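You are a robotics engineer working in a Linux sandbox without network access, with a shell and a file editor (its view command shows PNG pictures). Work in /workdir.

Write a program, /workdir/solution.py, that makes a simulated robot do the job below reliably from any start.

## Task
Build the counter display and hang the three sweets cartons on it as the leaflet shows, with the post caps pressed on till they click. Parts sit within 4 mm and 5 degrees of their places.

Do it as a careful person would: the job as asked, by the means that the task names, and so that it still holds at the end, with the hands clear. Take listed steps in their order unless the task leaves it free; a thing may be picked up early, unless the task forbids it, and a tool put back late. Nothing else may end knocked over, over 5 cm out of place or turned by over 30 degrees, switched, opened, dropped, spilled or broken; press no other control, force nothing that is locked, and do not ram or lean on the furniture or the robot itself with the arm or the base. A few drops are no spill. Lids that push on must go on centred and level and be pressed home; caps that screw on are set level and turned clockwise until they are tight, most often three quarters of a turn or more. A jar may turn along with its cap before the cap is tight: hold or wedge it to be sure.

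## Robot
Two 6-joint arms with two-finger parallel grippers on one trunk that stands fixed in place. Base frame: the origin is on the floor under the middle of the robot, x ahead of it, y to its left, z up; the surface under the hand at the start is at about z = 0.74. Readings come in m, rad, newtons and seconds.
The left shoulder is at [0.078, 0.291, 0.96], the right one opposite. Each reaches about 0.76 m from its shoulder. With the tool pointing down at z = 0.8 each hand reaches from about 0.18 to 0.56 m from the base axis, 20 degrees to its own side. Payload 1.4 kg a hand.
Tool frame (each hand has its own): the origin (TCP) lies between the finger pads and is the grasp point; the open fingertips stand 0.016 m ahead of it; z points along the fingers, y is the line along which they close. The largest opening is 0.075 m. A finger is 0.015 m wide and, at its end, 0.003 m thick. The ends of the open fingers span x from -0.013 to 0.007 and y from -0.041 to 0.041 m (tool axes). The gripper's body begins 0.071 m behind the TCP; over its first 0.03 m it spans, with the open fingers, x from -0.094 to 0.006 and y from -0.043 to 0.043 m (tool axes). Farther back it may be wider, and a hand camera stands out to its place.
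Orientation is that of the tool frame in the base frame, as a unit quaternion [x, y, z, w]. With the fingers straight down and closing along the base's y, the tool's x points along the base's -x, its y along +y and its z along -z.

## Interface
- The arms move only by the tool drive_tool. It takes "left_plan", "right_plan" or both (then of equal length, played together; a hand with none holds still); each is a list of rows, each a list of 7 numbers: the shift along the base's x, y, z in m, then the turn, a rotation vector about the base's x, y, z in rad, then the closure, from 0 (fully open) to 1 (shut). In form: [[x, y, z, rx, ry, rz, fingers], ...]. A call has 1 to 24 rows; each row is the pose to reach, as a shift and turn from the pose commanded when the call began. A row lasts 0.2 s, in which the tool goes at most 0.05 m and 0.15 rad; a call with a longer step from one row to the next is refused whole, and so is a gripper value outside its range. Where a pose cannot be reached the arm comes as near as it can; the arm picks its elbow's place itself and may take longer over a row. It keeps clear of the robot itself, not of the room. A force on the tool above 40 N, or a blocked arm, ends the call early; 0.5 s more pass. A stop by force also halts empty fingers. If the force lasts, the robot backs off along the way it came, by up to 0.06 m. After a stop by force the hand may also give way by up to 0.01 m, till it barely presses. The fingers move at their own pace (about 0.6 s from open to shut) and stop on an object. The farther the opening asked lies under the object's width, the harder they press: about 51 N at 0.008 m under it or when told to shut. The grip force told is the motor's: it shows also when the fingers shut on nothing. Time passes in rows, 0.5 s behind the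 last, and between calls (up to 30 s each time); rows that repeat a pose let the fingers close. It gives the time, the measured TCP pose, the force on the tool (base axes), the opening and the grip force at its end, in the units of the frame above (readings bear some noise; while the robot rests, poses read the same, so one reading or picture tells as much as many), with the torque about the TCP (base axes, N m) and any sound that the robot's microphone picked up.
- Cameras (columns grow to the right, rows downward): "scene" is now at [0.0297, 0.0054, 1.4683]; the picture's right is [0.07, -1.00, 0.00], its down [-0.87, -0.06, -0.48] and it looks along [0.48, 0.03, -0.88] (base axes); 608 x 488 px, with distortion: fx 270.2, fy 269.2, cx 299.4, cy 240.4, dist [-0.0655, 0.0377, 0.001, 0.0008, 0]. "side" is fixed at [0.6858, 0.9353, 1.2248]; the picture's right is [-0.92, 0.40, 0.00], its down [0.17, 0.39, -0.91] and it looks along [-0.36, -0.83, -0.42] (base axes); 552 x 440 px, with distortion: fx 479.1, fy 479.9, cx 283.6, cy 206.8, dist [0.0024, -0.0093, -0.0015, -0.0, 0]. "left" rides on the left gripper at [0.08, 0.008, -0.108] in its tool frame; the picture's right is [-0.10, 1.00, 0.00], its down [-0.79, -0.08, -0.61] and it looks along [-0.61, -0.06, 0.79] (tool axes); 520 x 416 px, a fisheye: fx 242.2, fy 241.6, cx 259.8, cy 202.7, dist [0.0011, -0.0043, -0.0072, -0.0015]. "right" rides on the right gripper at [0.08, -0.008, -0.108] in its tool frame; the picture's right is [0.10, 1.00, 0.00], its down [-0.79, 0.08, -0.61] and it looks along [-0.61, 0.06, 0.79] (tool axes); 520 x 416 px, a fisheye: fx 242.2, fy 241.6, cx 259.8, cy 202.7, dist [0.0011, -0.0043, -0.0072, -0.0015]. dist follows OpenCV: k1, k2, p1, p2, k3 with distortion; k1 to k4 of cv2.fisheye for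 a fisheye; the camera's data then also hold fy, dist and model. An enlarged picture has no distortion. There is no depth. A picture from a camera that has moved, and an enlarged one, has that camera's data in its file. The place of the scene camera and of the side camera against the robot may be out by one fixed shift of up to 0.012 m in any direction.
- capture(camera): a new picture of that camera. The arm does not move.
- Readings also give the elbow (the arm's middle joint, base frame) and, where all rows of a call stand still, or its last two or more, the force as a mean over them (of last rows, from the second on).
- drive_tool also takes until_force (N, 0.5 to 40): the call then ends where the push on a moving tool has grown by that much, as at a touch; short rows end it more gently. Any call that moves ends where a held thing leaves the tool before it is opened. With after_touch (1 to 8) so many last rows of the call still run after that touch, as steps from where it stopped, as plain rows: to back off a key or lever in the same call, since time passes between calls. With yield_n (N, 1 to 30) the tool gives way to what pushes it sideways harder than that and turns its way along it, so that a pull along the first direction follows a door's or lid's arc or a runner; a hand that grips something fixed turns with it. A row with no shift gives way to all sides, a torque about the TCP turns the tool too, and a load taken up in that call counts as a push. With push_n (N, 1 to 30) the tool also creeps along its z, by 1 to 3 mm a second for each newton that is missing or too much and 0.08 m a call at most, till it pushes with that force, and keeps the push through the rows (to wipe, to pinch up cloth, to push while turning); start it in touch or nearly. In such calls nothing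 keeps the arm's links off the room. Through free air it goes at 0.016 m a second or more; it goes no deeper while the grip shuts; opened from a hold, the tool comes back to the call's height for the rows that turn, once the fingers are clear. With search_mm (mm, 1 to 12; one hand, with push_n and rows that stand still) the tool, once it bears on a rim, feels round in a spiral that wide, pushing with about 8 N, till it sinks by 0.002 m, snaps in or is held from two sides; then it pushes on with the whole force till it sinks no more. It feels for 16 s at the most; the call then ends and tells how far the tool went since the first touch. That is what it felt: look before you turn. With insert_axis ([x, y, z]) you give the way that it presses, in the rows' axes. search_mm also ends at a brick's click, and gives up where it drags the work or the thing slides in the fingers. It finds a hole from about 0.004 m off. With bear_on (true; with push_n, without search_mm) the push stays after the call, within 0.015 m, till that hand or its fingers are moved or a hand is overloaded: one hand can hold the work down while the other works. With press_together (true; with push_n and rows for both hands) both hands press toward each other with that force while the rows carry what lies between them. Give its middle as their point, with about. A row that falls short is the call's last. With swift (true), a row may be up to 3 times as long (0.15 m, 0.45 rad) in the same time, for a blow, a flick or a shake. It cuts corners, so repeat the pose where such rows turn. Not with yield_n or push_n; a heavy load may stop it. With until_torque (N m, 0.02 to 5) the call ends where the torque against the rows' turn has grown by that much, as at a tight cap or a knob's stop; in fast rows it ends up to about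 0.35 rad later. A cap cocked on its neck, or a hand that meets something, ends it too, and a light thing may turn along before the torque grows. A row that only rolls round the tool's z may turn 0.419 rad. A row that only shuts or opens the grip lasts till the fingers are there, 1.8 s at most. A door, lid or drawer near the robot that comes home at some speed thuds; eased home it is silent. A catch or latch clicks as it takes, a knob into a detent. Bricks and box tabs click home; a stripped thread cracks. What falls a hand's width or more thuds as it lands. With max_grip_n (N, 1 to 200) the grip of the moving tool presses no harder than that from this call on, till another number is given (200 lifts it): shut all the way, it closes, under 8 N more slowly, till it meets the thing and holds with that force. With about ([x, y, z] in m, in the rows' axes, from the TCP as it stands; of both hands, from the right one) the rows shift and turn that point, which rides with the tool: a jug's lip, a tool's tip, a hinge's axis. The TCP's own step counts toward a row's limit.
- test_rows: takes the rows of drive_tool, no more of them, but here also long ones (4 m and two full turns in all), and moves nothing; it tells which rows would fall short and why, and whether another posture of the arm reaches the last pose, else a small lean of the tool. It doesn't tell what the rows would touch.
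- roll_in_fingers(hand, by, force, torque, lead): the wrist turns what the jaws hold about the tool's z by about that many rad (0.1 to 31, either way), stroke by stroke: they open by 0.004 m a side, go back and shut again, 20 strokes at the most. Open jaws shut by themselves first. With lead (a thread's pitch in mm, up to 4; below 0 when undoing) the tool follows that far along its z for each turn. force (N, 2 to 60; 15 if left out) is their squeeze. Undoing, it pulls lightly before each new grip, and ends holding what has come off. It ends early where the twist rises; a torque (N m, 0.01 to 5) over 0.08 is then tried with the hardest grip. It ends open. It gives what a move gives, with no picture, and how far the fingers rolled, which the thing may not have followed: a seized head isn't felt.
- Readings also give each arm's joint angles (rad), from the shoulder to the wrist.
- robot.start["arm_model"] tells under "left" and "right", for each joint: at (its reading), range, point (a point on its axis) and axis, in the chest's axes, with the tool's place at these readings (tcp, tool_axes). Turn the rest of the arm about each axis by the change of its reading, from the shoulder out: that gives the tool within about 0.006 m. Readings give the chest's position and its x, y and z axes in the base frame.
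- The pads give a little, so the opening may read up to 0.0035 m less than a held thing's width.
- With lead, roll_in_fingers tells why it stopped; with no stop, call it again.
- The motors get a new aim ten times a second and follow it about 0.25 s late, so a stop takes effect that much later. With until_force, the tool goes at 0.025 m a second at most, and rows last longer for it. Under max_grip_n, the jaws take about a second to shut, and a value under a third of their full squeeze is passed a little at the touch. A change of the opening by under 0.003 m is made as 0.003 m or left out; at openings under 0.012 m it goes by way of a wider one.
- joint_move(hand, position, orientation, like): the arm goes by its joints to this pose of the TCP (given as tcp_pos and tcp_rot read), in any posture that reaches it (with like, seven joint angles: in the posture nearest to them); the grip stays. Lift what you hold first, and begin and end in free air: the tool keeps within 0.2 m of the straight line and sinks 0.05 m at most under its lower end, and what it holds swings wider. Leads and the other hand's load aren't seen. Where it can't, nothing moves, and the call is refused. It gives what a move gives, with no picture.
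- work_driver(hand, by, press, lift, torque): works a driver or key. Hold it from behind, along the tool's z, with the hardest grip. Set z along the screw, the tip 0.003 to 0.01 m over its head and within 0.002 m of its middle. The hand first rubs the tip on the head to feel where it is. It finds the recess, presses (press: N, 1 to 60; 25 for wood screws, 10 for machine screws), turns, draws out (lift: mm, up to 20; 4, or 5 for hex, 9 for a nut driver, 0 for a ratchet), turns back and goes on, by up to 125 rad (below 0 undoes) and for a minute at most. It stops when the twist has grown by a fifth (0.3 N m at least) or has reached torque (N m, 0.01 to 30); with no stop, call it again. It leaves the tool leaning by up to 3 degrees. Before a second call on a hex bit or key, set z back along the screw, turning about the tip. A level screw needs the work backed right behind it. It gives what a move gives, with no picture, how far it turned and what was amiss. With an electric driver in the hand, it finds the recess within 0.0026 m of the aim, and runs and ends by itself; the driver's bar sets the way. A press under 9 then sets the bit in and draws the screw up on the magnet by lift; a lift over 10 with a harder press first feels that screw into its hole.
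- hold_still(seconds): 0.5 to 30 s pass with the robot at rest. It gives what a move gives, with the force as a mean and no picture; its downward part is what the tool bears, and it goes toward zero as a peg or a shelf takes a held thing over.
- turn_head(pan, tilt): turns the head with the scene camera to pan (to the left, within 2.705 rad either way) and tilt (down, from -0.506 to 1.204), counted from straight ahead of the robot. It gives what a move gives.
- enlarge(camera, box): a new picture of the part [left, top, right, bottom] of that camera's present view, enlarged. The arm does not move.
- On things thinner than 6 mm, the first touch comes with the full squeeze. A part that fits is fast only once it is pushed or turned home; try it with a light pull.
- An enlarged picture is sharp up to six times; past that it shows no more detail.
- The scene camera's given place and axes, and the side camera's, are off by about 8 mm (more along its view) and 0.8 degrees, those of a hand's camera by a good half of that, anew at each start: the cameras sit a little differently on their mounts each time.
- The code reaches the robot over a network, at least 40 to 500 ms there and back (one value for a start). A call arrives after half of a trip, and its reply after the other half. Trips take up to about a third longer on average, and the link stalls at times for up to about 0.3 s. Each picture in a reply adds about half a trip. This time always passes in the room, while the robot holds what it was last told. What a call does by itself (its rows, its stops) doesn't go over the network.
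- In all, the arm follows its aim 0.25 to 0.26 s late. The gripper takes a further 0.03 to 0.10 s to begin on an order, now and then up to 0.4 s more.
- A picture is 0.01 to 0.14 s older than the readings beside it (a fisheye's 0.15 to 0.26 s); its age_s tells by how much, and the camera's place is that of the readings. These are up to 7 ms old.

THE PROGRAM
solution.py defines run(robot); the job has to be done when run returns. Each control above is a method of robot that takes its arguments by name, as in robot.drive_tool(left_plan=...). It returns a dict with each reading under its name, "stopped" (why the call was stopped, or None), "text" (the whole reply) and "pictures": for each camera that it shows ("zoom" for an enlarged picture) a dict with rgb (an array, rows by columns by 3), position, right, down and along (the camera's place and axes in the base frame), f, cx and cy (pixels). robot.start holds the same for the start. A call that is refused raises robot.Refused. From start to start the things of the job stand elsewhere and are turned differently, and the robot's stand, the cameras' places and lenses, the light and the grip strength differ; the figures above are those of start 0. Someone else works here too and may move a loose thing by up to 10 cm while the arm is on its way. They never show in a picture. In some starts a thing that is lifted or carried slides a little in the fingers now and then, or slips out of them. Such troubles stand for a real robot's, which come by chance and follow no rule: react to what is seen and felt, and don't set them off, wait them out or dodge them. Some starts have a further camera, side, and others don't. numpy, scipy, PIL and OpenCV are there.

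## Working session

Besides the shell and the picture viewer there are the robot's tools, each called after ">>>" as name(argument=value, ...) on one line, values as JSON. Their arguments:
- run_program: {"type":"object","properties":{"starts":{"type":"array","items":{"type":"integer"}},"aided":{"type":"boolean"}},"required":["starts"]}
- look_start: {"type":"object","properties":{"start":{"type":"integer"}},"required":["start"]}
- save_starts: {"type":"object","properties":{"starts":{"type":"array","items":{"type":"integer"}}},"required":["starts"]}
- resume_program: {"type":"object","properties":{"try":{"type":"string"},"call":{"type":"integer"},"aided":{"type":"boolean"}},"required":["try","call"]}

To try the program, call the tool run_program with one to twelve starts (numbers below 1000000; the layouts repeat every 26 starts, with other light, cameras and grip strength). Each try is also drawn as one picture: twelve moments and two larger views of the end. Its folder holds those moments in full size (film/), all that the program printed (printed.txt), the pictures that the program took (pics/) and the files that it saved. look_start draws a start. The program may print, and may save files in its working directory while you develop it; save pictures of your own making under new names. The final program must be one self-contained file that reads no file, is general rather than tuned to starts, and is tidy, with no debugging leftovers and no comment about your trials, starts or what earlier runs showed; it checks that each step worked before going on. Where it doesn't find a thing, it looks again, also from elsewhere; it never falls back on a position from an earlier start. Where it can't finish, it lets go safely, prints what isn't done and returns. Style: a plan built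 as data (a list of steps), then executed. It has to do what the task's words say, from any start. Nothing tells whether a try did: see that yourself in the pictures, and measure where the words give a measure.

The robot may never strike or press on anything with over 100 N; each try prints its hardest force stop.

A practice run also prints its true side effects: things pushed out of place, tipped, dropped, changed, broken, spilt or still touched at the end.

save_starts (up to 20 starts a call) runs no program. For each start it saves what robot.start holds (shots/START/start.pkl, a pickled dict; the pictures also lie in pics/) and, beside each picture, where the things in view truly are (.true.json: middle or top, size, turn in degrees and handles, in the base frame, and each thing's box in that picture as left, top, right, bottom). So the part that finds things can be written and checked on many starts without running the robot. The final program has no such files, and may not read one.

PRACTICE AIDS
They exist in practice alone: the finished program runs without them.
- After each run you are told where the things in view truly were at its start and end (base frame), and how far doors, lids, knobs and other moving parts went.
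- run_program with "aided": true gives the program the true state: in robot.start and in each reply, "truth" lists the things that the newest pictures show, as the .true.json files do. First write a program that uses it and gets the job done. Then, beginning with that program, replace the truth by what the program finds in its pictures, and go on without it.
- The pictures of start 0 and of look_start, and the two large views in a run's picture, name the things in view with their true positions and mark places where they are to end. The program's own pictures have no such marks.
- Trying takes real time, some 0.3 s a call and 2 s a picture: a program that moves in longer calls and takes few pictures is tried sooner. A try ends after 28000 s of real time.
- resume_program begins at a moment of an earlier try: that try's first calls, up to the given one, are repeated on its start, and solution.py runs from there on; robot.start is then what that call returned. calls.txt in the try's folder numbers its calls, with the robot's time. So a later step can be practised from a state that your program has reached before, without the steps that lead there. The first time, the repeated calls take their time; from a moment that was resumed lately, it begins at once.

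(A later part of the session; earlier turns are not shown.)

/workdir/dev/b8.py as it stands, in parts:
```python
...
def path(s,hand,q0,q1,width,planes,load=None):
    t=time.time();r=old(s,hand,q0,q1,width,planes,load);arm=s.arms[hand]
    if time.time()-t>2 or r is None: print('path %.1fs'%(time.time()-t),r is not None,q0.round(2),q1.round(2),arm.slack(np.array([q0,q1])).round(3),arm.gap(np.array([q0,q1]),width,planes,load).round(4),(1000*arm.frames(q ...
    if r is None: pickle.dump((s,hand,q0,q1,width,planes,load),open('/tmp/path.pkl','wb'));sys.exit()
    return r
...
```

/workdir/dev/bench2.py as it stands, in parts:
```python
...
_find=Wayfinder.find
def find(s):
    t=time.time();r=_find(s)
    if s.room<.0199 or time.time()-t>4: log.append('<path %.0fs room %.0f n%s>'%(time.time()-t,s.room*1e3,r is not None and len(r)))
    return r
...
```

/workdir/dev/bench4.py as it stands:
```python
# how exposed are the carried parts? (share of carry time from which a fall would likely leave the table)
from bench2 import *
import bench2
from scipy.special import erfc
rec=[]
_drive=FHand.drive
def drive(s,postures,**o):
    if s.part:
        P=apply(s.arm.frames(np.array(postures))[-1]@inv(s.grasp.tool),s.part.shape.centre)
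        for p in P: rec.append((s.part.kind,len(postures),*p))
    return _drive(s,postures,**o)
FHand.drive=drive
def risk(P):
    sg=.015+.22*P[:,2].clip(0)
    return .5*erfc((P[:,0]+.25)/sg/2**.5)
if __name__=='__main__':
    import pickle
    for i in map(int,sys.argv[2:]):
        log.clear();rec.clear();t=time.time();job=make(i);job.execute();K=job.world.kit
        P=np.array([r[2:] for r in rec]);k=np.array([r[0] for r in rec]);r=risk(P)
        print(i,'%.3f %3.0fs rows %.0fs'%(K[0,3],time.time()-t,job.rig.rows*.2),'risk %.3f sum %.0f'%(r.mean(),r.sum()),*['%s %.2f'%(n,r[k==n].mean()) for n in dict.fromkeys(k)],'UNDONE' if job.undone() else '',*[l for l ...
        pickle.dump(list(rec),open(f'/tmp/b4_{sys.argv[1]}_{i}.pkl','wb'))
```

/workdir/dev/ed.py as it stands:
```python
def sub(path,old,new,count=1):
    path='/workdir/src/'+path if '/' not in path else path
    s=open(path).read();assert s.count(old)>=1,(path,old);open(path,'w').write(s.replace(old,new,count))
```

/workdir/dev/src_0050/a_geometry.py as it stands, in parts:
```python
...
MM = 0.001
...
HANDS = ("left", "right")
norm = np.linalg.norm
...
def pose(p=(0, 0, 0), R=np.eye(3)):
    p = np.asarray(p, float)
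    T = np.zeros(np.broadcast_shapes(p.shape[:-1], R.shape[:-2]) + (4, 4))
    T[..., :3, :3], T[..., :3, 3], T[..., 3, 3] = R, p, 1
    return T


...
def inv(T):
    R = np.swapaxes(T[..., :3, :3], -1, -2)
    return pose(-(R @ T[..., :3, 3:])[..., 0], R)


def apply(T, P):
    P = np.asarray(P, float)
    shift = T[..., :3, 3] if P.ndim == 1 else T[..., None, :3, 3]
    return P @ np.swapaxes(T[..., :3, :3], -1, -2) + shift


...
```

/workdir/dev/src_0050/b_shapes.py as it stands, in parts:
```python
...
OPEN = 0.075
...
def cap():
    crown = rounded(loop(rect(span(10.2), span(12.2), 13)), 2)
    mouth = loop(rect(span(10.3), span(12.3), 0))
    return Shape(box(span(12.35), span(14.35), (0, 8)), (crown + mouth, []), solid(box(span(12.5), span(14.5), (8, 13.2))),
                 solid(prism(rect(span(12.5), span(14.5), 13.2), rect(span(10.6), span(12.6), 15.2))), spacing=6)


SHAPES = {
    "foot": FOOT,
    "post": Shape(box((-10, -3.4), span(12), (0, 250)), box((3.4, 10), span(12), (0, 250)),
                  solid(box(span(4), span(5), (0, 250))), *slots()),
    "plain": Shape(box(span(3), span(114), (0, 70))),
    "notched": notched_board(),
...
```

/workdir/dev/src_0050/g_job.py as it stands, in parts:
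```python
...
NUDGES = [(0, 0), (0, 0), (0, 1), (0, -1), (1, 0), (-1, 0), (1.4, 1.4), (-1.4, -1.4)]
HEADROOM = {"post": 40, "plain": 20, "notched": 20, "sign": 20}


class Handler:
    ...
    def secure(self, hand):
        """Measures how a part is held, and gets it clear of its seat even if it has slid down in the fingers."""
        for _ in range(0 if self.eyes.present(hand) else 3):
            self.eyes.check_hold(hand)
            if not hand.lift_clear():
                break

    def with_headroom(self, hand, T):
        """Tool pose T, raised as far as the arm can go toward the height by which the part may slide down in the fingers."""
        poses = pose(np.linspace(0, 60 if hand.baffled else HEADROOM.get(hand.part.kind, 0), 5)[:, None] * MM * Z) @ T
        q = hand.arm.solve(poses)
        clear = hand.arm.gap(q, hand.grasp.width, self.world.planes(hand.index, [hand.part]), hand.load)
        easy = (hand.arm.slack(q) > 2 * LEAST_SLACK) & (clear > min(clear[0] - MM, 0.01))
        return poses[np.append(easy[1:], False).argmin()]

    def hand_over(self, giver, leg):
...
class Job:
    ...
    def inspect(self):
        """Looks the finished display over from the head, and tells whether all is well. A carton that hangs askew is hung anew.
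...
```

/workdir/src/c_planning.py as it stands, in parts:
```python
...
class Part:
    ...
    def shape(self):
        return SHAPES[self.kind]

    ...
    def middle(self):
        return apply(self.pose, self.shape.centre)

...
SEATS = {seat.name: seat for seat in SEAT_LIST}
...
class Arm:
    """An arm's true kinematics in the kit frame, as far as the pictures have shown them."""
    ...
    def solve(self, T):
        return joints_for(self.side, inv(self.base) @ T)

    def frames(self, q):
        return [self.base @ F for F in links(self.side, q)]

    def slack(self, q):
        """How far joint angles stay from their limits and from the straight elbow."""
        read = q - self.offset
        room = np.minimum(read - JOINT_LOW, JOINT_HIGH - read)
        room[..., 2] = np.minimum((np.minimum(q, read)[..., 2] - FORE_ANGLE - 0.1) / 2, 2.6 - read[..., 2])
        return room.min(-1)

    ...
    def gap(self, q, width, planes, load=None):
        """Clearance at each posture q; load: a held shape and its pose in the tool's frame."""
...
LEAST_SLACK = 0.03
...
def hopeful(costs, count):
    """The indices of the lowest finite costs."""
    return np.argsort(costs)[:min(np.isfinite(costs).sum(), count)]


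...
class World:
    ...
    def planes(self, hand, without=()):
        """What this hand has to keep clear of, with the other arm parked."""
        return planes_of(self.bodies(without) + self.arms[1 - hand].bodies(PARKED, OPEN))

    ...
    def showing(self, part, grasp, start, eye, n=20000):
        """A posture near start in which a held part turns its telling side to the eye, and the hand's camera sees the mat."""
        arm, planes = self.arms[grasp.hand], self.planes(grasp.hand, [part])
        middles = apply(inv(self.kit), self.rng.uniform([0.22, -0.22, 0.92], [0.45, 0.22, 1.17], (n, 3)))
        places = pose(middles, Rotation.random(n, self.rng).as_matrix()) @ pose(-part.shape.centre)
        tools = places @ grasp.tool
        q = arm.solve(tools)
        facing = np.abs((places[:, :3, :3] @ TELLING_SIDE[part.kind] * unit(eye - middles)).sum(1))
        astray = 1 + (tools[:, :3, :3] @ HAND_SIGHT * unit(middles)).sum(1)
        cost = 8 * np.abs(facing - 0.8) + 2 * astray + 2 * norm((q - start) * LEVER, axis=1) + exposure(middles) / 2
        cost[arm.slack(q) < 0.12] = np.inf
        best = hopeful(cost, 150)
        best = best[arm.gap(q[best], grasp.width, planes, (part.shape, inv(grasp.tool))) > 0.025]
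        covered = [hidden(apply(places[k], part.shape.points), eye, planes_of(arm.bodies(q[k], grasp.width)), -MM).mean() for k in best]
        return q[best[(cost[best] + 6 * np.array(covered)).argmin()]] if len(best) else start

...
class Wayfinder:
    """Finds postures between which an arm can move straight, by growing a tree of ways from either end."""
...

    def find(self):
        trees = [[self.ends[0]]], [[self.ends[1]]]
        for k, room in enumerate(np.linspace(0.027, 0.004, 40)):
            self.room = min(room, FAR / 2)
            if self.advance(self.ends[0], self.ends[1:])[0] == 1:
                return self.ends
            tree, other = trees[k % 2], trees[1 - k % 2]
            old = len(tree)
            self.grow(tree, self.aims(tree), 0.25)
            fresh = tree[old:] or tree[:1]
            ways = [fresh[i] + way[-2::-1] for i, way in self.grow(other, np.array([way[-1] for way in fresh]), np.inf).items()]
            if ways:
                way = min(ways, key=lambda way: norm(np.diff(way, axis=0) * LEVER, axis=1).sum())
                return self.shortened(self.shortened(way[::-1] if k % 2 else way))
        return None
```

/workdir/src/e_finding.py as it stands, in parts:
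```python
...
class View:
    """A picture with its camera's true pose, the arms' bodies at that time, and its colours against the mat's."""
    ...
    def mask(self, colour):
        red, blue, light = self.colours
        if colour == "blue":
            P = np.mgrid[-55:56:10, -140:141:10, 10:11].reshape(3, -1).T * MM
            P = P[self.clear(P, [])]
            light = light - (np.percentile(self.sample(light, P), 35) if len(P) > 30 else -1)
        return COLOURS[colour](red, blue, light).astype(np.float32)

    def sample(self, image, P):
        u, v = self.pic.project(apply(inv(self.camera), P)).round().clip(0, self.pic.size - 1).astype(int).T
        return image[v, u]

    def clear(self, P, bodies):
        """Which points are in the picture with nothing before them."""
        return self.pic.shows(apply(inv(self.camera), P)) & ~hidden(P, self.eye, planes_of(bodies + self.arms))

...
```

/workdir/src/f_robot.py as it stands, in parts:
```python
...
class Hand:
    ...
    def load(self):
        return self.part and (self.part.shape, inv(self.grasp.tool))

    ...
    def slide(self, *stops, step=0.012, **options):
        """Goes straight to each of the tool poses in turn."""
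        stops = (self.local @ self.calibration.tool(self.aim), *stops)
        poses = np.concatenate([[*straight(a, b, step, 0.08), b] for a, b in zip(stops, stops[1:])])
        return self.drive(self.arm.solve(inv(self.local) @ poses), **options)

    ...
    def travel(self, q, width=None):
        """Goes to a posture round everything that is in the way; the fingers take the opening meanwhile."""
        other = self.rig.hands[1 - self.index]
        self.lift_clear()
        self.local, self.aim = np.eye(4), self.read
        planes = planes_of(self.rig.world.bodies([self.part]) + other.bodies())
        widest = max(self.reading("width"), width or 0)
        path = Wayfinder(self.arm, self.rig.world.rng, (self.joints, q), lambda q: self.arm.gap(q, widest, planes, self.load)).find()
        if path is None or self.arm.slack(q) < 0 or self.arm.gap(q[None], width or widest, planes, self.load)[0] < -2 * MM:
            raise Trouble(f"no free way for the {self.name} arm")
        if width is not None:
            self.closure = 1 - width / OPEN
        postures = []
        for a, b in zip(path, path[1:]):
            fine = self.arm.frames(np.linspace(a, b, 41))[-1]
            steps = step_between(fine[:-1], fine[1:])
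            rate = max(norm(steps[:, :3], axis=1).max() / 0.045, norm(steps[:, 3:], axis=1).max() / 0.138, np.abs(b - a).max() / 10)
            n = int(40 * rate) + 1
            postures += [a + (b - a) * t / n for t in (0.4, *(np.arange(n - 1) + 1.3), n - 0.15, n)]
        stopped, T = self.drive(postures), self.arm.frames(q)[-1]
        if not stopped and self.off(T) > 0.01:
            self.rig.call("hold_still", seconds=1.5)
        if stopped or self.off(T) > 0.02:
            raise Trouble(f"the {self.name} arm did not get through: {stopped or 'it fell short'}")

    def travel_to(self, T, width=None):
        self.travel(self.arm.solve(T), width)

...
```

```bash
cd /workdir/dev && cat t27.py | head -30; cat > t40.py <<'E'
# black share over a cap's place on a post: capped vs bare
import sys,glob,pickle
sys.path[:0]=['/workdir/src']
from g_job import *
def views_of(d):
    arms=[]
    for k,(q,B) in enumerate(zip(d['joints'],d['bases'])):
        a=Arm(HANDS[k],np.eye(4));a.base=B;arms+=a.bodies(q,d['width'] if k==d['hand'] else OPEN)
    n=sum(1 for c in d['cameras'] if np.allclose(c,d['cameras'][0]))
    return [View(p,c,arms,d['mat'][HANDS[d['hand']] if i<n else 'scene']) for i,(p,c) in enumerate(zip(d['pics'],d['cameras']))]
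pos,neg=[],[]
for run in sys.argv[1:]:
  for r in sorted(glob.glob(f'/workdir/runs/{run}_*')):
    fs=sorted(glob.glob(r+'/looks/*.pkl'))
    P_,N_=[],[]
    for f in fs[len(fs)//2:]:
        d=pickle.load(open(f,'rb'))
        if not({'cap','sign'}&set(d['kinds'])): continue
        W=d['world'];vs=None
        for i in (0,1):
            post=[w for w in W if w[2]==f'socket {i}'];cap=[w for w in W if w[2]==f'top {i}']
            if not post or cap and 'cap' not in d['kinds']: continue
            T=cap[0][1] if cap else SEATS[f'top {i}'].pose
            if any(w[0]=='cap' and w[2] is None and w[1] is not None and norm(w[1][:3,3]-T[:3,3])<.1 for w in W): continue
            if norm(d['tool'][:3,3]-T[:3,3])>.15: continue
            vs=vs or views_of(d)
            bodies=[(SHAPES[w[0]],w[1]) for w in W if w[1] is not None and not(cap and w is cap[0]) and w is not post[0]]
            P=apply(T,SHAPES['cap'].points)
            x=[v.sample(v.mask('black'),P[v.clear(P,bodies)]) for v in vs]
            (P_ if cap else N_).append(np.concatenate([[1],*x]).mean())
    print(r[-3:],'cap',np.round(P_,2),'bare',np.round(N_,2),flush=True)
E
OMP_NUM_THREADS=1 timeout 280 python3 t40.py 035 2>&1 | head -30 & OMP_NUM_THREADS=1 timeout 280 python3 t40.py 033 2>&1 | head -30; wait
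```

```text
import os
from capflip import *
import e_finding
def scene(run,lo,hi,looks):
    V=[]
    for k in looks:
        d=load('/workdir/runs/%s/looks/%03d.pkl'%(run,k));w,v=setup(d);V+=v[:1]
    job=state(run,0);arms=[b for a in w.arms for b in a.bodies(PARKED,OPEN)]
    H=[View(p,job.rig.head,arms,d['mat']['scene']) for c,p in pics(run,lo,hi).values() if c=='zoom']
    return d,w,H,V
def show(part,V,T=None):
    ims=[np.vstack([cv2.resize(v.pic.rgb[...,::-1],(300,240)),cv2.resize(np.dstack([v.mask(part.colour)*255]*3).astype(np.uint8),(300,240))]) for v in V]
    ims+=[0*ims[0]]*(-len(ims)%4);cv2.imwrite('/tmp/a.png',np.vstack([np.hstack(ims[i:i+4]) for i in range(0,len(ims),4)]))
if __name__=='__main__':
    d,w,H,V=scene('024_start224',186,197,[58,60]);part=[p for p in w.parts if p.pose is None][0];print(len(H))
    show(part,H+V);bodies=w.standing()
    for v in H+V: print([(round(s,2),(p*1e3).round().tolist()) for s,p in v.colour_spots(part,bodies)])
    print([(apply(inv(d['K']),t['centre']),t) for t in d['truth'] if t['name']=='grooved post'])
    for views in (H,H+V):
        t=time.time();s,T=search(part,views,bodies);print(s,T is not None and (apply(T,part.shape.centre)*1e3).round(),time.time()-t)
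        for x in sorted(e_finding.DEBUG,key=lambda d:-d[0]*d[1])[:6]: print(np.round(x[:3],2),np.round(x[3],2),(apply(x[4],part.shape.centre)*1e3).round(),x[4][2,:3].round(2))
        e_finding.DEBUG.clear()
348 cap [0.72 0.75 0.75 0.65 0.93 0.96] bare [0.21 0.19 0.19 0.17 0.16 0.15 0.17 0.02 0.15 0.18 0.47 0.2  0.5  1.  ]
349 cap [0.74 0.96 0.94 0.81 0.72 0.72] bare [0.11 0.23 0.09 0.08]
350 cap [0.8  0.81 0.83 0.68 0.93 0.91] bare [0.1  0.07 0.12 0.22 0.53 0.03]
351 cap [0.86 0.98 0.94 0.68 0.74 0.74] bare [0.26 0.11 0.16 0.13 0.35 0.6 ]
352 cap [0.67 0.78 0.77 0.73 0.72 0.72] bare [0.22 0.15 0.07 0.25 0.16 0.12]
353 cap [0.72 0.9  0.88 0.68 0.81 0.7 ] bare [0.1  0.06 0.09 0.07 0.09 0.11 0.08 0.08 0.09 0.1  1.   0.07 1.  ]
354 cap [0.7  0.74 0.73 0.65] bare [0.37 0.26 0.12 0.24 0.05]
355 cap [0.75 0.8  0.83 0.93 0.95] bare [0.06 0.07 0.09 0.14 0.44 0.01 0.07]
356 cap [0.69 0.77 0.78 0.58 0.67 0.63] bare [0.04 0.02 0.07 0.05]
357 cap [0.72 0.72 0.74 0.68 0.62 0.64] bare [0.07 0.06]
358 cap [0.73 0.73 0.73 0.72 0.95 0.94] bare [0.12 0.07 0.15 0.13 0.11 0.45]
359 cap [] bare []
324 cap [0.75 0.81 0.81 0.71 0.97 0.96] bare [0.02 0.01 0.09 0.1  0.47 1.   1.  ]
325 cap [0.94 0.97 0.96 0.71 0.89 0.9 ] bare [0.14 0.13 0.09 0.1  0.14 0.51 0.02 0.07]
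326 cap [0.71 0.77 0.77 0.76 0.73 0.73] bare [0.12 0.05 0.07 0.07 0.24 0.06 0.11 0.04]
327 cap [0.73 0.84 0.88 0.69 0.78 0.83] bare [0.12 0.1  0.12 1.   0.12 0.15 0.19 0.08 0.29]
328 cap [] bare []
329 cap [] bare []
330 cap [0.68 0.76 0.78 0.57 0.66 0.67] bare [0.07 0.07 0.08]
331 cap [0.69 0.69 0.69 0.69 0.57 0.59] bare [0.05 0.07]
332 cap [0.7  0.86 0.86 0.61 0.91 0.93] bare [0.09 0.14 0.25 0.07 0.07 0.05]
333 cap [0.71 0.72 0.74 0.63 0.78 0.83] bare [0.06 0.06 0.48 1.   0.25 0.1 ]
334 cap [0.86 0.95 0.98 0.63 0.7  0.71] bare [0.16 0.37 0.24 0.1  0.09 0.11 0.28 0.05]
335 cap [0.69 0.84 0.86 0.69 0.95 0.93] bare [0.11 0.13 0.48 0.08 0.05 0.06]
```

```bash
cd /workdir/dev && cat > t41.py <<'E'
import pickle,glob,sys,numpy as np
from scipy.special import erfc
tot=[]
for f in sorted(glob.glob(f'/tmp/b4_{sys.argv[1]}_*.pkl')):
    rec=pickle.load(open(f,'rb'));i=0;segs=[]
    while i<len(rec):
        n=rec[i][1];segs.append((rec[i][0],np.array([r[2:] for r in rec[i:i+n]])));i+=n
    s=0
    for k,P in segs:
        r=.5*erfc((P[:,0]+.25)/(.035+.22*P[:,2].clip(0))/2**.5);s+=r.sum()
        if r.sum()>1.2 and len(sys.argv)>2: print(f[-6:-4],k,len(P),'r %.1f'%r.sum(),'x %d..%d..%d'%tuple(1e3*np.array([P[0,0],P[:,0].min(),P[-1,0]])),'z %d..%d'%tuple(1e3*P[[0,-1],2]))
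    tot.append((s,len(rec)))
tot=np.array(tot);print(len(tot),'mean risk per row %.4f'%(tot[:,0].sum()/tot[:,1].sum()),'rows',tot[:,1].mean())
E
python3 t41.py old v | head -70
```

```text
_1 sign 29 r 1.8 x -125..-162..-69 z 83..255
10 plain 50 r 3.1 x -71..-171..24 z 209..327
10 sign 27 r 1.3 x -122..-150..-97 z 82..315
10 cap 25 r 3.8 x -195..-201..-89 z 44..394
11 cap 39 r 1.6 x -154..-154..-131 z 57..181
14 cap 28 r 1.6 x -126..-168..-117 z 45..184
_2 cap 22 r 1.7 x -122..-174..-163 z 49..272
_2 cap 22 r 1.2 x -162..-162..24 z 267..279
22 cap 28 r 4.4 x -195..-204..-123 z 52..321
25 cap 21 r 1.4 x -146..-147..-129 z 41..413
_3 carton 26 r 1.9 x -194..-194..-96 z 85..83
_4 cap 33 r 4.6 x -158..-192..-94 z 57..186
_5 cap 28 r 3.8 x -196..-204..-13 z 48..277
_6 cap 31 r 4.3 x -134..-191..-99 z 53..388
_6 carton 24 r 2.5 x -146..-229..55 z 95..83
_7 cap 20 r 1.7 x -224..-224..-105 z 37..239
_8 sign 27 r 1.2 x -113..-113..-99 z 89..245
_8 cap 18 r 1.2 x -212..-212..-92 z 41..201
_8 cap 26 r 4.1 x -139..-217..-193 z 50..226
_8 cap 26 r 3.9 x -195..-210..25 z 225..279
_9 cap 26 r 1.4 x -130..-161..-161 z 298..42
16 mean risk per row 0.0135 rows 683.875
```

```bash
cd /workdir && cp -r src dev/src_0150 && PYTHONPATH=dev python3 - <<'E'
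from ed import sub
import inspect,ed; print(inspect.getsource(ed))
E
grep -n "with_headroom" src/*.py | cut -c1-190
```

```text
def sub(path,old,new,count=1):
    path='/workdir/src/'+path if '/' not in path else path
    s=open(path).read();assert s.count(old)>=1,(path,old);open(path,'w').write(s.replace(old,new,count))

src/g_job.py:351:            hand.slide(*way, self.with_headroom(hand, last))
src/g_job.py:361:    def with_headroom(self, hand, T):
src/g_job.py:497:        hand.travel_to(self.with_headroom(hand, self.world.as_built(seat).poses()[-1] @ hand.grasp.tool))
src/g_job.py:558:                hand.travel_to(self.with_headroom(hand, leg.seat.poses()[-1] @ hand.grasp.tool))
```

```bash
cd /workdir && PYTHONPATH=dev python3 - <<'E'
from ed import sub
sub('g_job.py','''            hand.slide(*way, self.with_headroom(hand, last))
            self.secure(hand)
''','''            way.append(self.with_headroom(hand, last))
            if seat.name == "table" and part.middle[0] < INBOARD:
                way.append(self.shifted(hand, way[-1], (INBOARD - part.middle[0]) * X, 0.02))
            hand.slide(*way)
            self.secure(hand)
''')
sub('g_job.py','''        poses = pose(np.linspace(0, 60 if hand.baffled else HEADROOM.get(hand.part.kind, 0), 5)[:, None] * MM * Z) @ T
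        q = hand.arm.solve(poses)
        clear = hand.arm.gap(q, hand.grasp.width, self.world.planes(hand.index, [hand.part]), hand.load)
        easy = (hand.arm.slack(q) > 2 * LEAST_SLACK) & (clear > min(clear[0] - MM, 0.01))
        return poses[np.append(easy[1:], False).argmin()]
''','''        return self.shifted(hand, T, (60 if hand.baffled else HEADROOM.get(hand.part.kind, 0)) * MM * Z, 0.01)

    def shifted(self, hand, T, shift, room):
        """Tool pose T, moved by as much of a shift as leaves the arm and its load that room, or the room that they have at T."""
        poses = pose(np.linspace(0, 1, max(5, int(norm(shift) / 0.01)))[:, None] * shift) @ T
        q = hand.arm.solve(poses)
        clear = hand.arm.gap(q, hand.grasp.width, self.world.planes(hand.index, [hand.part]), hand.load)
        easy = (hand.arm.slack(q) > 2 * LEAST_SLACK) & (clear > min(clear[0] - MM, room))
        return poses[np.append(easy[1:] & (np.abs(np.diff(q, axis=0)).max(1) < 0.35), False).argmin()]
''')
sub('g_job.py','''HEADROOM = {"post": 40, "plain": 20, "notched": 20, "sign": 20}
''','''HEADROOM = {"post": 40, "plain": 20, "notched": 20, "sign": 20}
INBOARD = -0.11     # a part taken up nearer to the table's edge is drawn in this far while it is still low
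''')
sub('c_planning.py','''        best = hopeful(cost, 150)
        best = best[arm.gap(q[best], grasp.width''','''        best = hopeful(cost, 400)
        swing = apply(arm.frames(np.linspace(start, q[best], 6))[-1] @ inv(grasp.tool), part.shape.centre)
        cost[best] += 25 * (-0.11 - swing[..., 0]).clip(0).mean(0)
        best = best[np.argsort(cost[best])[:150]]
        best = best[arm.gap(q[best], grasp.width''')
E
cd dev; export OMP_NUM_THREADS=1; (for g in "0 1 2 3 4 5 6 7" "8 9 10 11 22 14 16 25"; do timeout 500 python3 bench4.py new $g 2>&1 | cut -c1-230 | head -12 & done; wait); python3 t41.py new v | head -40
```

```text
0 0.415  10s rows 528s risk 0.002 sum 2 cap 0.01 post 0.00 plain 0.01 notched 0.00 hook 0.00 sign 0.00 carton 0.00 
1 0.465   7s rows 466s risk 0.008 sum 5 post 0.00 plain 0.00 notched 0.00 hook 0.00 sign 0.01 cap 0.03 carton 0.00 
2 0.515  10s rows 533s risk 0.003 sum 2 post 0.00 plain 0.00 notched 0.00 hook 0.00 sign 0.00 cap 0.01 carton 0.00 
3 0.515  10s rows 514s risk 0.003 sum 2 post 0.00 plain 0.00 notched 0.00 hook 0.00 sign 0.00 cap 0.00 carton 0.00 
4 0.415   7s rows 461s risk 0.004 sum 2 post 0.00 plain 0.00 notched 0.00 hook 0.00 sign 0.00 cap 0.02 carton 0.00  <path 0s room 11 n4>
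5 0.415   8s rows 529s risk 0.005 sum 4 post 0.00 plain 0.00 notched 0.00 hook 0.00 sign 0.00 cap 0.02 carton 0.00  <path 0s room 9 n4> <path 0s room 18 n3>
6 0.415   9s rows 557s risk 0.003 sum 2 cap 0.01 post 0.00 plain 0.00 notched 0.00 hook 0.00 sign 0.00 carton 0.00  <path 0s room 19 n5>
7 0.415  13s rows 538s risk 0.002 sum 2 post 0.00 plain 0.00 notched 0.00 hook 0.00 sign 0.00 cap 0.01 carton 0.00  <path 0s room 19 n4> <path 0s room 12 n3>
8 0.515   8s rows 527s risk 0.003 sum 2 post 0.00 plain 0.00 notched 0.00 hook 0.00 sign 0.01 cap 0.01 carton 0.00 
9 0.515  10s rows 534s risk 0.003 sum 2 cap 0.01 post 0.00 plain 0.00 notched 0.00 hook 0.00 sign 0.00 carton 0.00  <path 0s room 12 n5>
10 0.465  14s rows 529s risk 0.007 sum 5 post 0.00 carton 0.00 plain 0.02 notched 0.00 hook 0.00 sign 0.01 cap 0.02  <path 0s room 19 n4>
11 0.415   9s rows 472s risk 0.004 sum 3 post 0.00 plain 0.00 notched 0.00 hook 0.01 sign 0.00 cap 0.00 carton 0.00  <path 0s room 17 n4>
22 0.415   7s rows 468s risk 0.007 sum 4 post 0.00 plain 0.00 notched 0.00 hook 0.01 sign 0.00 cap 0.03 carton 0.00  <path 0s room 18 n4>
14 0.415  11s rows 579s risk 0.004 sum 3 cap 0.01 post 0.00 plain 0.00 notched 0.00 hook 0.00 sign 0.00 carton 0.00 
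16 0.415  10s rows 558s risk 0.001 sum 1 post 0.00 plain 0.00 notched 0.00 hook 0.00 sign 0.00 cap 0.00 carton 0.00  <path 1s room 5 n4>
25 0.515   9s rows 555s risk 0.001 sum 1 post 0.00 plain 0.00 notched 0.00 hook 0.00 sign 0.00 cap 0.00 carton 0.00 
_1 sign 26 r 1.9 x -122..-174..-69 z 85..255
_1 cap 28 r 5.4 x -180..-243..-75 z 43..304
10 plain 50 r 3.1 x -71..-171..24 z 209..327
10 sign 27 r 1.3 x -122..-150..-97 z 82..315
10 cap 25 r 3.8 x -195..-201..-89 z 44..394
11 hook 29 r 1.7 x -102..-133..-12 z 222..208
11 cap 36 r 1.5 x -139..-167..-49 z 47..346
14 hook 35 r 1.5 x -38..-117..-98 z 81..223
14 cap 26 r 1.7 x -112..-180..-103 z 44..276
_2 cap 16 r 1.7 x -123..-215..-126 z 216..42
22 cap 31 r 4.9 x -165..-210..-123 z 50..321
_4 cap 27 r 3.4 x -160..-194..-66 z 50..337
_5 cap 20 r 2.4 x -198..-216..-89 z 54..396
_6 cap 36 r 1.3 x -120..-161..-5 z 54..347
_7 cap 11 r 1.8 x -227..-227..-157 z 14..37
_8 sign 27 r 1.2 x -113..-113..-99 z 89..245
_8 cap 19 r 1.3 x -189..-190..-92 z 53..201
_9 cap 26 r 1.4 x -130..-161..-161 z 298..42
16 mean risk per row 0.0123 rows 696.1875
```

```bash
cd /workdir && cat > /tmp/fence.py <<'E'
import sys
sys.path.insert(0,'/workdir/dev')
from ed import sub
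sub('f_robot.py','''        path = Wayfinder(self.arm, self.rig.world.rng, (self.joints, q), lambda q: self.arm.gap(q, widest, planes, self.load)).find()
''','''        path = Wayfinder(self.arm, self.rig.world.rng, (self.joints, q), lambda q: self.arm.gap(q, widest, planes, self.load)).find()
        if path is not None and self.part:
            path = self.inboard(path, lambda q: self.arm.gap(q, widest, planes, self.load))
''')
sub('f_robot.py','''    def travel_to(self, T, width=None):''','''    def inboard(self, path, clearance):
        """A path, or if it swings the held part out toward the table's edge, one that does not, should there be one."""
        def depth(q):
            return apply(self.arm.frames(q)[-1] @ inv(self.grasp.tool), self.part.shape.centre)[..., 0]

        ends = np.array([path[0], path[-1]])
        brink = min(*depth(ends), -0.11) - 0.012
        if depth(np.linspace(path[:-1], path[1:], 12)).min() > brink:
            return path
        other = Wayfinder(self.arm, self.rig.world.rng, ends, lambda q: np.where(depth(q) > brink, clearance(q), -1)).find(14)
        return path if other is None else other

    def travel_to(self, T, width=None):''')
sub('c_planning.py','''    def find(self):''','''    def find(self, rounds=40):''')
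sub('c_planning.py','''np.linspace(0.027, 0.004, 40))''','''np.linspace(0.027, 0.004, 40)[:rounds])''')
sub('/workdir/dev/bench2.py','''def find(s):
    t=time.time();r=_find(s)
    if s.room''','''def find(s,*a):
    t=time.time();r=_find(s,*a)
    if not a and s.room''')
E
python3 /tmp/fence.py; cd dev; export OMP_NUM_THREADS=1; (for g in "0 1 2 3 4 5 6 7" "8 9 10 11 22 14 16 25"; do timeout 500 python3 bench4.py fen $g 2>&1 | cut -c1-230 | head -12 & done; wait); python3 t41.py fen v | head -40
```

```text
8 0.515   7s rows 538s risk 0.005 sum 3 post 0.00 plain 0.00 notched 0.00 hook 0.00 sign 0.01 cap 0.01 carton 0.00 
9 0.515  10s rows 546s risk 0.004 sum 3 cap 0.01 post 0.00 plain 0.00 notched 0.00 hook 0.00 sign 0.00 carton 0.00 
10 0.465  13s rows 529s risk 0.003 sum 2 post 0.00 carton 0.00 plain 0.00 notched 0.00 hook 0.00 sign 0.01 cap 0.01  <path 0s room 18 n4>
11 0.415   9s rows 472s risk 0.003 sum 2 post 0.00 plain 0.00 notched 0.00 hook 0.01 sign 0.00 cap 0.00 carton 0.00 
22 0.415   7s rows 466s risk 0.005 sum 3 post 0.00 plain 0.00 notched 0.00 hook 0.01 sign 0.00 cap 0.02 carton 0.00  <path 0s room 18 n4> <path 0s room 16 n5>
14 0.415  10s rows 577s risk 0.002 sum 1 cap 0.00 post 0.00 plain 0.00 notched 0.00 hook 0.00 sign 0.00 carton 0.00  <path 0s room 17 n4>
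16 0.415   8s rows 558s risk 0.001 sum 1 post 0.00 plain 0.00 notched 0.00 hook 0.00 sign 0.00 cap 0.00 carton 0.00  <path 1s room 10 n6>
25 0.515   8s rows 561s risk 0.001 sum 1 post 0.00 plain 0.00 notched 0.00 hook 0.00 sign 0.00 cap 0.00 carton 0.00 
0 0.415   9s rows 532s risk 0.002 sum 1 cap 0.01 post 0.00 plain 0.01 notched 0.00 hook 0.00 sign 0.00 carton 0.00 
1 0.465   7s rows 466s risk 0.002 sum 1 post 0.00 plain 0.00 notched 0.00 hook 0.00 sign 0.01 cap 0.01 carton 0.00 
2 0.515  10s rows 533s risk 0.002 sum 1 post 0.00 plain 0.00 notched 0.00 hook 0.00 sign 0.00 cap 0.00 carton 0.00 
3 0.515   9s rows 512s risk 0.003 sum 2 post 0.00 plain 0.00 notched 0.00 hook 0.00 sign 0.00 cap 0.00 carton 0.00 
4 0.415   7s rows 465s risk 0.001 sum 1 post 0.00 plain 0.00 notched 0.00 hook 0.00 sign 0.00 cap 0.00 carton 0.00  <path 0s room 11 n4>
5 0.415   8s rows 530s risk 0.004 sum 3 post 0.00 plain 0.00 notched 0.00 hook 0.00 sign 0.00 cap 0.01 carton 0.00  <path 0s room 13 n4> <path 0s room 19 n3>
6 0.415   9s rows 560s risk 0.002 sum 2 cap 0.01 post 0.00 plain 0.00 notched 0.00 hook 0.00 sign 0.00 carton 0.00  <path 0s room 19 n5> <path 0s room 18 n6>
7 0.415  13s rows 540s risk 0.002 sum 2 post 0.00 plain 0.00 notched 0.00 hook 0.00 sign 0.00 cap 0.01 carton 0.00  <path 0s room 19 n4> <path 0s room 18 n5>
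_1 sign 30 r 1.4 x -120..-131..-69 z 93..255
_1 cap 32 r 1.3 x -173..-173..-69 z 47..242
10 cap 26 r 3.4 x -194..-198..-77 z 46..348
11 hook 30 r 1.2 x -103..-121..-12 z 219..208
22 cap 31 r 2.6 x -158..-158..-123 z 54..321
_5 cap 25 r 2.6 x -198..-220..-58 z 54..379
_6 cap 13 r 1.3 x -202..-208..-61 z 51..308
_7 cap 11 r 1.8 x -227..-227..-157 z 14..37
_8 cap 26 r 2.1 x -192..-194..-113 z 48..378
_8 cap 24 r 1.8 x -107..-165..-154 z 44..173
_9 cap 26 r 1.4 x -130..-161..-161 z 298..42
16 mean risk per row 0.0106 rows 706.6875
```

```bash
cd /workdir && PYTHONPATH=dev python3 - <<'E'
from ed import sub
sub('c_planning.py','''        best = hopeful(cost, 400)
        swing = apply(arm.frames(np.linspace(start, q[best], 6))[-1] @ inv(grasp.tool), part.shape.centre)
        cost[best] += 25 * (-0.11 - swing[..., 0]).clip(0).mean(0)
        best = best[np.argsort(cost[best])[:150]]
''','''        best = hopeful(cost, 150)
''')
E
cd dev; export OMP_NUM_THREADS=1; (for g in "0 1 2 3 4 5 6 7" "8 9 10 11 22 14 16 25"; do timeout 500 python3 bench4.py nsw $g 2>&1 | cut -c1-230 | head -12 & done; wait) | grep -E "UNDONE|TROUBLE|Error"; python3 t41.py nsw v | head -40
```

```text
_1 cap 24 r 2.2 x -176..-177..-70 z 49..304
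10 cap 29 r 3.8 x -194..-195..-90 z 45..371
11 cap 34 r 4.2 x -135..-197..-131 z 57..181
22 cap 31 r 2.6 x -158..-158..-123 z 54..321
_5 cap 22 r 1.2 x -195..-195..-108 z 43..193
_6 cap 37 r 2.0 x -114..-126..-99 z 60..388
_6 cap 28 r 1.9 x -200..-200..-31 z 44..184
_7 cap 11 r 1.8 x -227..-227..-157 z 14..37
_8 cap 26 r 2.1 x -192..-194..-113 z 48..378
_8 cap 24 r 1.8 x -107..-165..-154 z 44..173
_8 cap 27 r 1.8 x -136..-172..-171 z 56..206
_9 cap 26 r 1.4 x -130..-161..-161 z 298..42
16 mean risk per row 0.0113 rows 706.25
```

```bash
cd /workdir && grep -n "tint(" src/*.py | cut -c1-170; cd dev && cat > t42.py <<'E'
from t40 import *
for run in sys.argv[1:]:
  pass
E
sed -i 's/^for run in sys.argv\[1:\]:/for run in sys.argv[1:] if __name__=="__main__" else ():/' t40.py
cat > t42.py <<'E'
from t40 import *
R=collections.defaultdict(list)
for run in sys.argv[1:]:
  for r in sorted(glob.glob(f'/workdir/runs/{run}_*')):
    fs=sorted(glob.glob(r+'/looks/*.pkl'))
    for f in fs[len(fs)//3:]:
        d=pickle.load(open(f,'rb'))
        if 'cap' not in d['kinds']: continue
        W=d['world'];T=d['found'][d['kinds'].index('cap')]
        me=min([w for w in W if w[0]=='cap' and w[1] is not None],key=lambda w:norm(w[1][:3,3]-T[:3,3]))
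        if not me[2]: continue
        vs=views_of(d);n=sum(1 for c in d['cameras'] if np.allclose(c,d['cameras'][0]))
        bodies=[(SHAPES[w[0]],w[1]) for w in W if w[1] is not None and w is not me]
        P=apply(T,SHAPES['cap'].points)
        for name,V in (('all',vs),('hand',vs[:n]),('head',vs[n:])):
            x=np.concatenate([[1]]+[v.sample(v.mask('black'),P[v.clear(P,bodies)]) for v in V])
            if len(x)>5: R[me[2][:3],name].append((round(float(x.mean()),2),r[-3:],f[-7:-4],len(x)))
for k,v in R.items(): print(k,len(v),sorted(v)[:6])
E
OMP_NUM_THREADS=1 timeout 280 python3 t42.py 035 034 026 2>&1 | head -30 & OMP_NUM_THREADS=1 timeout 280 python3 t42.py 033 032 028 2>&1 | head -30; wait
```

```text
src/e_finding.py:332:def tint(part, T, views, bodies):
src/e_finding.py:348:    return (match - 0.15) * ramp(tint(part, T, views, bodies), 0, 0.4), T
src/g_job.py:264:            return T, match * (gap(PADS, (inv(T) @ tool)[None], part.shape.planes)[0] < MM) * ramp(tint(part, T, views, bodies), 0, 0.4)
('top', 'all') 198 [(0.08, '295', '076', 498), (0.37, '295', '075', 311), (0.55, '356', '094', 395), (0.56, '356', '096', 422), (0.58, '287', '100', 463), (0.59, '357', '103', 487)]
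('top', 'hand') 198 [(0.07, '295', '076', 333), (0.36, '295', '075', 195), (0.56, '352', '095', 331), (0.57, '354', '105', 329), (0.58, '356', '094', 329), (0.59, '343', '094', 329)]
('top', 'head') 167 [(0.09, '295', '076', 166), (0.17, '350', '115', 12), (0.23, '350', '116', 13), (0.25, '340', '092', 8), (0.35, '296', '091', 23), (0.35, '296', '092', 24)]
('top', 'all') 187 [(0.07, '321', '130', 487), (0.09, '321', '131', 493), (0.33, '321', '112', 347), (0.46, '321', '113', 407), (0.53, '305', '099', 495), (0.53, '331', '101', 449)]
('top', 'hand') 187 [(0.06, '321', '130', 325), (0.1, '321', '131', 333), (0.53, '305', '099', 331), (0.54, '331', '101', 307), (0.55, '316', '077', 329), (0.55, '334', '092', 329)]
('top', 'head') 157 [(0.01, '321', '112', 161), (0.01, '321', '113', 159), (0.04, '301', '085', 26), (0.06, '321', '131', 161), (0.09, '321', '130', 163), (0.09, '335', '129', 13)]
```

```bash
cd /workdir/dev && sed -i 's/        if not me\[2\]: continue/        if T[2,3]<.2: continue/; s/R\[me\[2\]\[:3\],name\]/R[str(me[2])[:3],name]/; s/if len(x)>5:/if len(x)>45:/; s/sorted(v)\[:6\]/[(a,b,c) for a,b,c,_ in sorted(v)[:9]]/' t42.py
OMP_NUM_THREADS=1 timeout 280 python3 t42.py 035 034 026 2>&1 | head -30 & OMP_NUM_THREADS=1 timeout 280 python3 t42.py 033 032 028 024 2>&1 | head -30; wait; grep -n -i -E "cap|TROUBLE" ../runs/032_start321/trace.txt | grep -v -E "miss|drive" | tail -50 | cut -c1-200 | head -60
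```

```text
('Non', 'all') 189 [(0.49, '289', '086'), (0.52, '352', '089'), (0.59, '345', '137'), (0.69, '354', '103'), (0.69, '356', '092'), (0.72, '344', '080'), (0.72, '345', '157'), (0.74, '295', '214'), (0.74, '339', '115')]
('Non', 'hand') 189 [(0.29, '289', '086'), (0.53, '352', '089'), (0.54, '345', '137'), (0.65, '348', '092'), (0.65, '356', '092'), (0.68, '289', '081'), (0.68, '354', '103'), (0.7, '342', '102'), (0.7, '346', '114')]
('Non', 'head') 152 [(0.43, '352', '088'), (0.66, '289', '085'), (0.67, '345', '137'), (0.68, '346', '102'), (0.7, '336', '096'), (0.7, '337', '086'), (0.7, '354', '103'), (0.71, '289', '084'), (0.71, '344', '080')]
('top', 'all') 198 [(0.08, '295', '076'), (0.37, '295', '075'), (0.55, '356', '094'), (0.56, '356', '096'), (0.58, '287', '100'), (0.59, '357', '103'), (0.6, '286', '084'), (0.6, '336', '097'), (0.61, '290', '065')]
('top', 'hand') 198 [(0.07, '295', '076'), (0.36, '295', '075'), (0.56, '352', '095'), (0.57, '354', '105'), (0.58, '356', '094'), (0.59, '343', '094'), (0.59, '348', '113'), (0.59, '359', '090'), (0.6, '287', '100')]
('top', 'head') 150 [(0.09, '295', '076'), (0.4, '290', '065'), (0.4, '295', '075'), (0.41, '356', '094'), (0.48, '286', '084'), (0.48, '356', '096'), (0.51, '294', '085'), (0.53, '294', '086'), (0.53, '357', '103')]
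('Non', 'all') 220 [(0.62, '321', '108'), (0.65, '334', '072'), (0.67, '305', '098'), (0.67, '321', '121'), (0.71, '331', '097'), (0.72, '334', '071'), (0.73, '214', '078'), (0.73, '332', '080'), (0.74, '300', '084')]
('Non', 'hand') 220 [(0.59, '334', '072'), (0.62, '321', '108'), (0.64, '321', '121'), (0.67, '334', '071'), (0.68, '331', '097'), (0.69, '300', '084'), (0.7, '333', '089'), (0.71, '214', '078'), (0.73, '311', '074')]
('Non', 'head') 183 [(0.27, '305', '098'), (0.42, '310', '090'), (0.62, '319', '113'), (0.64, '319', '077'), (0.64, '319', '080'), (0.68, '319', '078'), (0.71, '319', '089'), (0.71, '320', '085'), (0.73, '321', '121')]
('top', 'all') 226 [(0.07, '321', '130'), (0.09, '321', '131'), (0.33, '321', '112'), (0.46, '321', '113'), (0.53, '305', '099'), (0.53, '331', '101'), (0.54, '330', '092'), (0.54, '331', '100'), (0.55, '310', '091')]
('top', 'hand') 226 [(0.06, '321', '130'), (0.1, '321', '131'), (0.53, '305', '099'), (0.54, '331', '101'), (0.55, '316', '077'), (0.55, '334', '092'), (0.56, '330', '092'), (0.57, '303', '091'), (0.57, '310', '091')]
('top', 'head') 178 [(0.01, '321', '112'), (0.01, '321', '113'), (0.06, '321', '131'), (0.09, '321', '130'), (0.43, '304', '091'), (0.44, '330', '092'), (0.49, '331', '100'), (0.49, '331', '101'), (0.51, '310', '091')]
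640:[634 1089/2008] present cap
641:[637 1089/2012] look121 r m0.25/586 cam[-2.1 0.3 0.9 -0.1 -0.0 0.0] | cap q0.24 d[2.2 -5.6 3.8 8.5 -3.2 -4.7] ERR[-6.5, 2.9, 1.1] yaw9 tilt 67/74
643:[640 1089/2026] look122 r m0.25/595 cam[-1.2 1.4 1.5 0.0 -0.1 -0.0] | cap q0.40 d[-0.9 2.0 -5.5 3.2 -5.6 0.8] ERR[0.7, -4.1, -6.8] yaw3 tilt 41/74
645:[643 1089/2035] look123 r m0.25/586 cam[-1.6 2.1 1.8 0.0 -0.2 0.0] | cap q0.47 d[-0.8 2.4 -6.9 -1.7 -0.5 0.5] ERR[2.6, -5.0, -8.7] yaw-5 tilt 44/74
648:[643 1089/2037] leg cap 6.6 right at [4.0, -11.0, 25.0] z [0.01, 0.7, -0.72] w30 -> table [-159.0, 84.0, 14.0]
657:[651 1114/2063] found cap [-165.0, 68.0, 14.0] ERR[-0.4, -0.4, -0.0] yaw-21 tilt 90/90 v0.97 m0.74(t90) v0.96 m0.74(t90) v0.97 m0.74(t90)
658:[651 1114/2063] leg cap 2.7 right at [0.0, -10.0, 10.0] z [0.0, 0.94, -0.34] w25 -> top 1 [25.0, -120.0, 252.0]
662:[655 1121/2075] found cap [-166.0, 67.0, 14.0] ERR[-0.5, -0.6, 0.0] yaw-85 tilt 90/90 v0.90 m0.76(t90) v0.90 m0.76(t90) v0.94 m0.75(t90)
669:[660 1139/2094] present cap
670:[663 1139/2098] look128 r m0.29/559 cam[1.0 -0.6 -0.6 0.1 0.1 -0.2] | cap q0.68 d[0.4 -0.7 0.8 -3.7 0.1 -0.6] ERR[-0.6, -0.7, 1.4] yaw-7 tilt 79/76
673:[663 1139/2100] leg cap 1.7 right at [-0.0, -9.0, 9.0] z [-0.01, 0.96, -0.28] w25 -> top 1 [25.0, -120.0, 252.0]
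675:[667 1147/2116] look129 r m0.32/524 cam[0.8 3.3 -0.2 0.2 -0.0 0.0] | cap q0.62 d[0.0 0.1 -0.2 0.0 0.0 0.0] ERR[1.9, -4.6, -1.5] yaw-1 tilt 1/3 | post q0.18 d[-0.2 -1.1 1.1 0.3 -0.3 0.3] ERR[21.9, 
691:[679 1168/2162] look130 r m0.24/561 cam[0.3 0.2 0.3 0.1 0.1 -0.2] | cap q0.12 d[-1.8 1.0 0.8 -2.8 -0.5 0.8] ERR[1.2, -242.9, -0.3] yaw6 tilt 0/0
692:[682 1168/2166] look131 r m0.24/628 cam[-0.7 0.6 -0.0 0.1 0.1 -0.1] | cap q0.26 d[9.4 -7.9 0.7 -2.1 -0.5 -2.0] ERR[1.2, -242.9, -0.3] yaw6 tilt 0/0
693:[682 1168/2167] TROUBLE the cap is not where it was 
696:[692 1176/2191] found cap None  v1.00 m0.16(t0) v0.34 m0.33(t90) v0.32 m0.32(t90)
697:[692 1176/2192] look for cap right 0.52 [  62. -108.   16.] [  72. -186.  178.]
701:[696 1194/2210] found cap None  v0.53 m0.55(t90) v0.51 m0.55(t90) v0.52 m0.51(t90)
702:[696 1194/2210] look for cap right 0.61 [  62. -108.   16.] [  47. -240.  121.]
706:[701 1210/2227] found cap [59.0, -121.0, 22.0] ERR[-1.7, -11.8, 7.9] yaw-26 tilt 86/90 v1.00 m0.18(t1) v0.83 m0.45(t86) v0.83 m0.45(t85)
708:[703 1219/2236] leg cap 15.1 right at [3.0, -18.0, 12.0] z [-0.12, 0.86, -0.49] w26 -> table [-96.0, 137.0, 14.0]
712:[707 1225/2246] found cap None  v1.00 m0.04(t86) v-108.95 m0.00(t90) v-105.21 m0.00(t86)
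713:[707 1225/2246] TROUBLE the cap is not where it was 
716:[717 1232/2275] found cap None  v1.00 m0.17(t0) v0.33 m0.32(t90) v0.28 m0.39(t90)
717:[717 1232/2276] look for cap right 0.57 [  62. -108.   16.] [  84. -185.  151.]
721:[721 1251/2298] found cap None  v1.00 m0.17(t0) v0.53 m0.45(t90) v0.52 m0.48(t92)
722:[721 1251/2299] look for cap right 0.62 [  62. -108.   16.] [ 109. -166.  125.]
726:[725 1263/2324] found cap None  v1.00 m0.17(t0) v0.54 m0.45(t85) v0.53 m0.33(t90)
727:[725 1263/2325] look for cap right 0.34 [  86. -132.   16.] [ -27. -199.  173.]
731:[729 1279/2351] found cap None  v1.00 m0.17(t0) v0.54 m0.45(t85) v0.41 m0.40(t0)
732:[729 1279/2351] look for cap right 0.27 [  14. -228.   16.] [  50. -252.   96.]
736:[734 1300/2387] found cap None  v1.00 m0.17(t0) v0.41 m0.40(t0) v0.39 m0.43(t87)
737:[734 1300/2388] look for cap left 0.2 [-130. -276.   16.] [-145.  228.  112.]
742:[738 1324/2423] found cap [4.0, -117.0, 53.0] ERR[-56.7, -7.6, 38.9] yaw-69 tilt 0/90 v1.00 m0.17(t0) v0.41 m0.43(t0) v0.40 m0.43(t3)
744:[740 1340/2440] leg cap 11.2 left at [2.0, 15.0, 8.0] z [0.08, -1.0, -0.01] w15 -> table [-134.0, 101.0, 14.0]
747:[745 1352/2456] found cap None  v1.00 m0.29(t1) v0.11 m0.29(t0) v0.09 m0.28(t1)
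748:[745 1352/2456] TROUBLE the cap is not where it was 
751:[756 1363/2488] found cap None  v1.00 m0.16(t0) v0.33 m0.32(t90) v0.30 m0.32(t90)
752:[756 1363/2489] look for cap right 0.6 [  62. -108.   16.] [ 108. -175.  135.]
755:[760 1382/2508] found cap None  v1.00 m0.16(t0) v0.22 m0.27(t1) v0.21 m0.24(t0)
756:[760 1382/2508] look for cap right 0.41 [  14. -204.   16.] [ 101. -280.  139.]
759:[765 1399/2526] found cap None  v1.00 m0.16(t0) v0.31 m0.36(t90) v0.37 m0.39(t87)
760:[765 1399/2526] look for cap right 0.21 [ 182. -132.   16.] [  75. -180.  169.]
764:[769 1413/2550] found cap None  v1.00 m0.17(t1) v0.51 m0.41(t89) v0.51 m0.41(t89)
765:[769 1413/2550] look for cap left 0.21 [ 62. -84.  16.] [-151.  150.   67.]
770:[774 1435/2582] found cap None  v1.00 m0.17(t1) v0.51 m0.41(t89) v0.51 m0.41(t89)
771:[774 1435/2582] look for cap left 0.2 [134.  36.  16.] [125. 219.  76.]
775:[778 1453/2604] found cap [61.0, -109.0, 15.0] ERR[0.3, -0.2, 0.7] yaw-5 tilt 87/90 v1.00 m0.18(t1) v0.92 m0.49(t87) v0.92 m0.44(t90)
777:[781 1466/2620] TROUBLE there is no way to get at the cap 
780:[783 1466/2641] TROUBLE there is no way to get at the cap 
```

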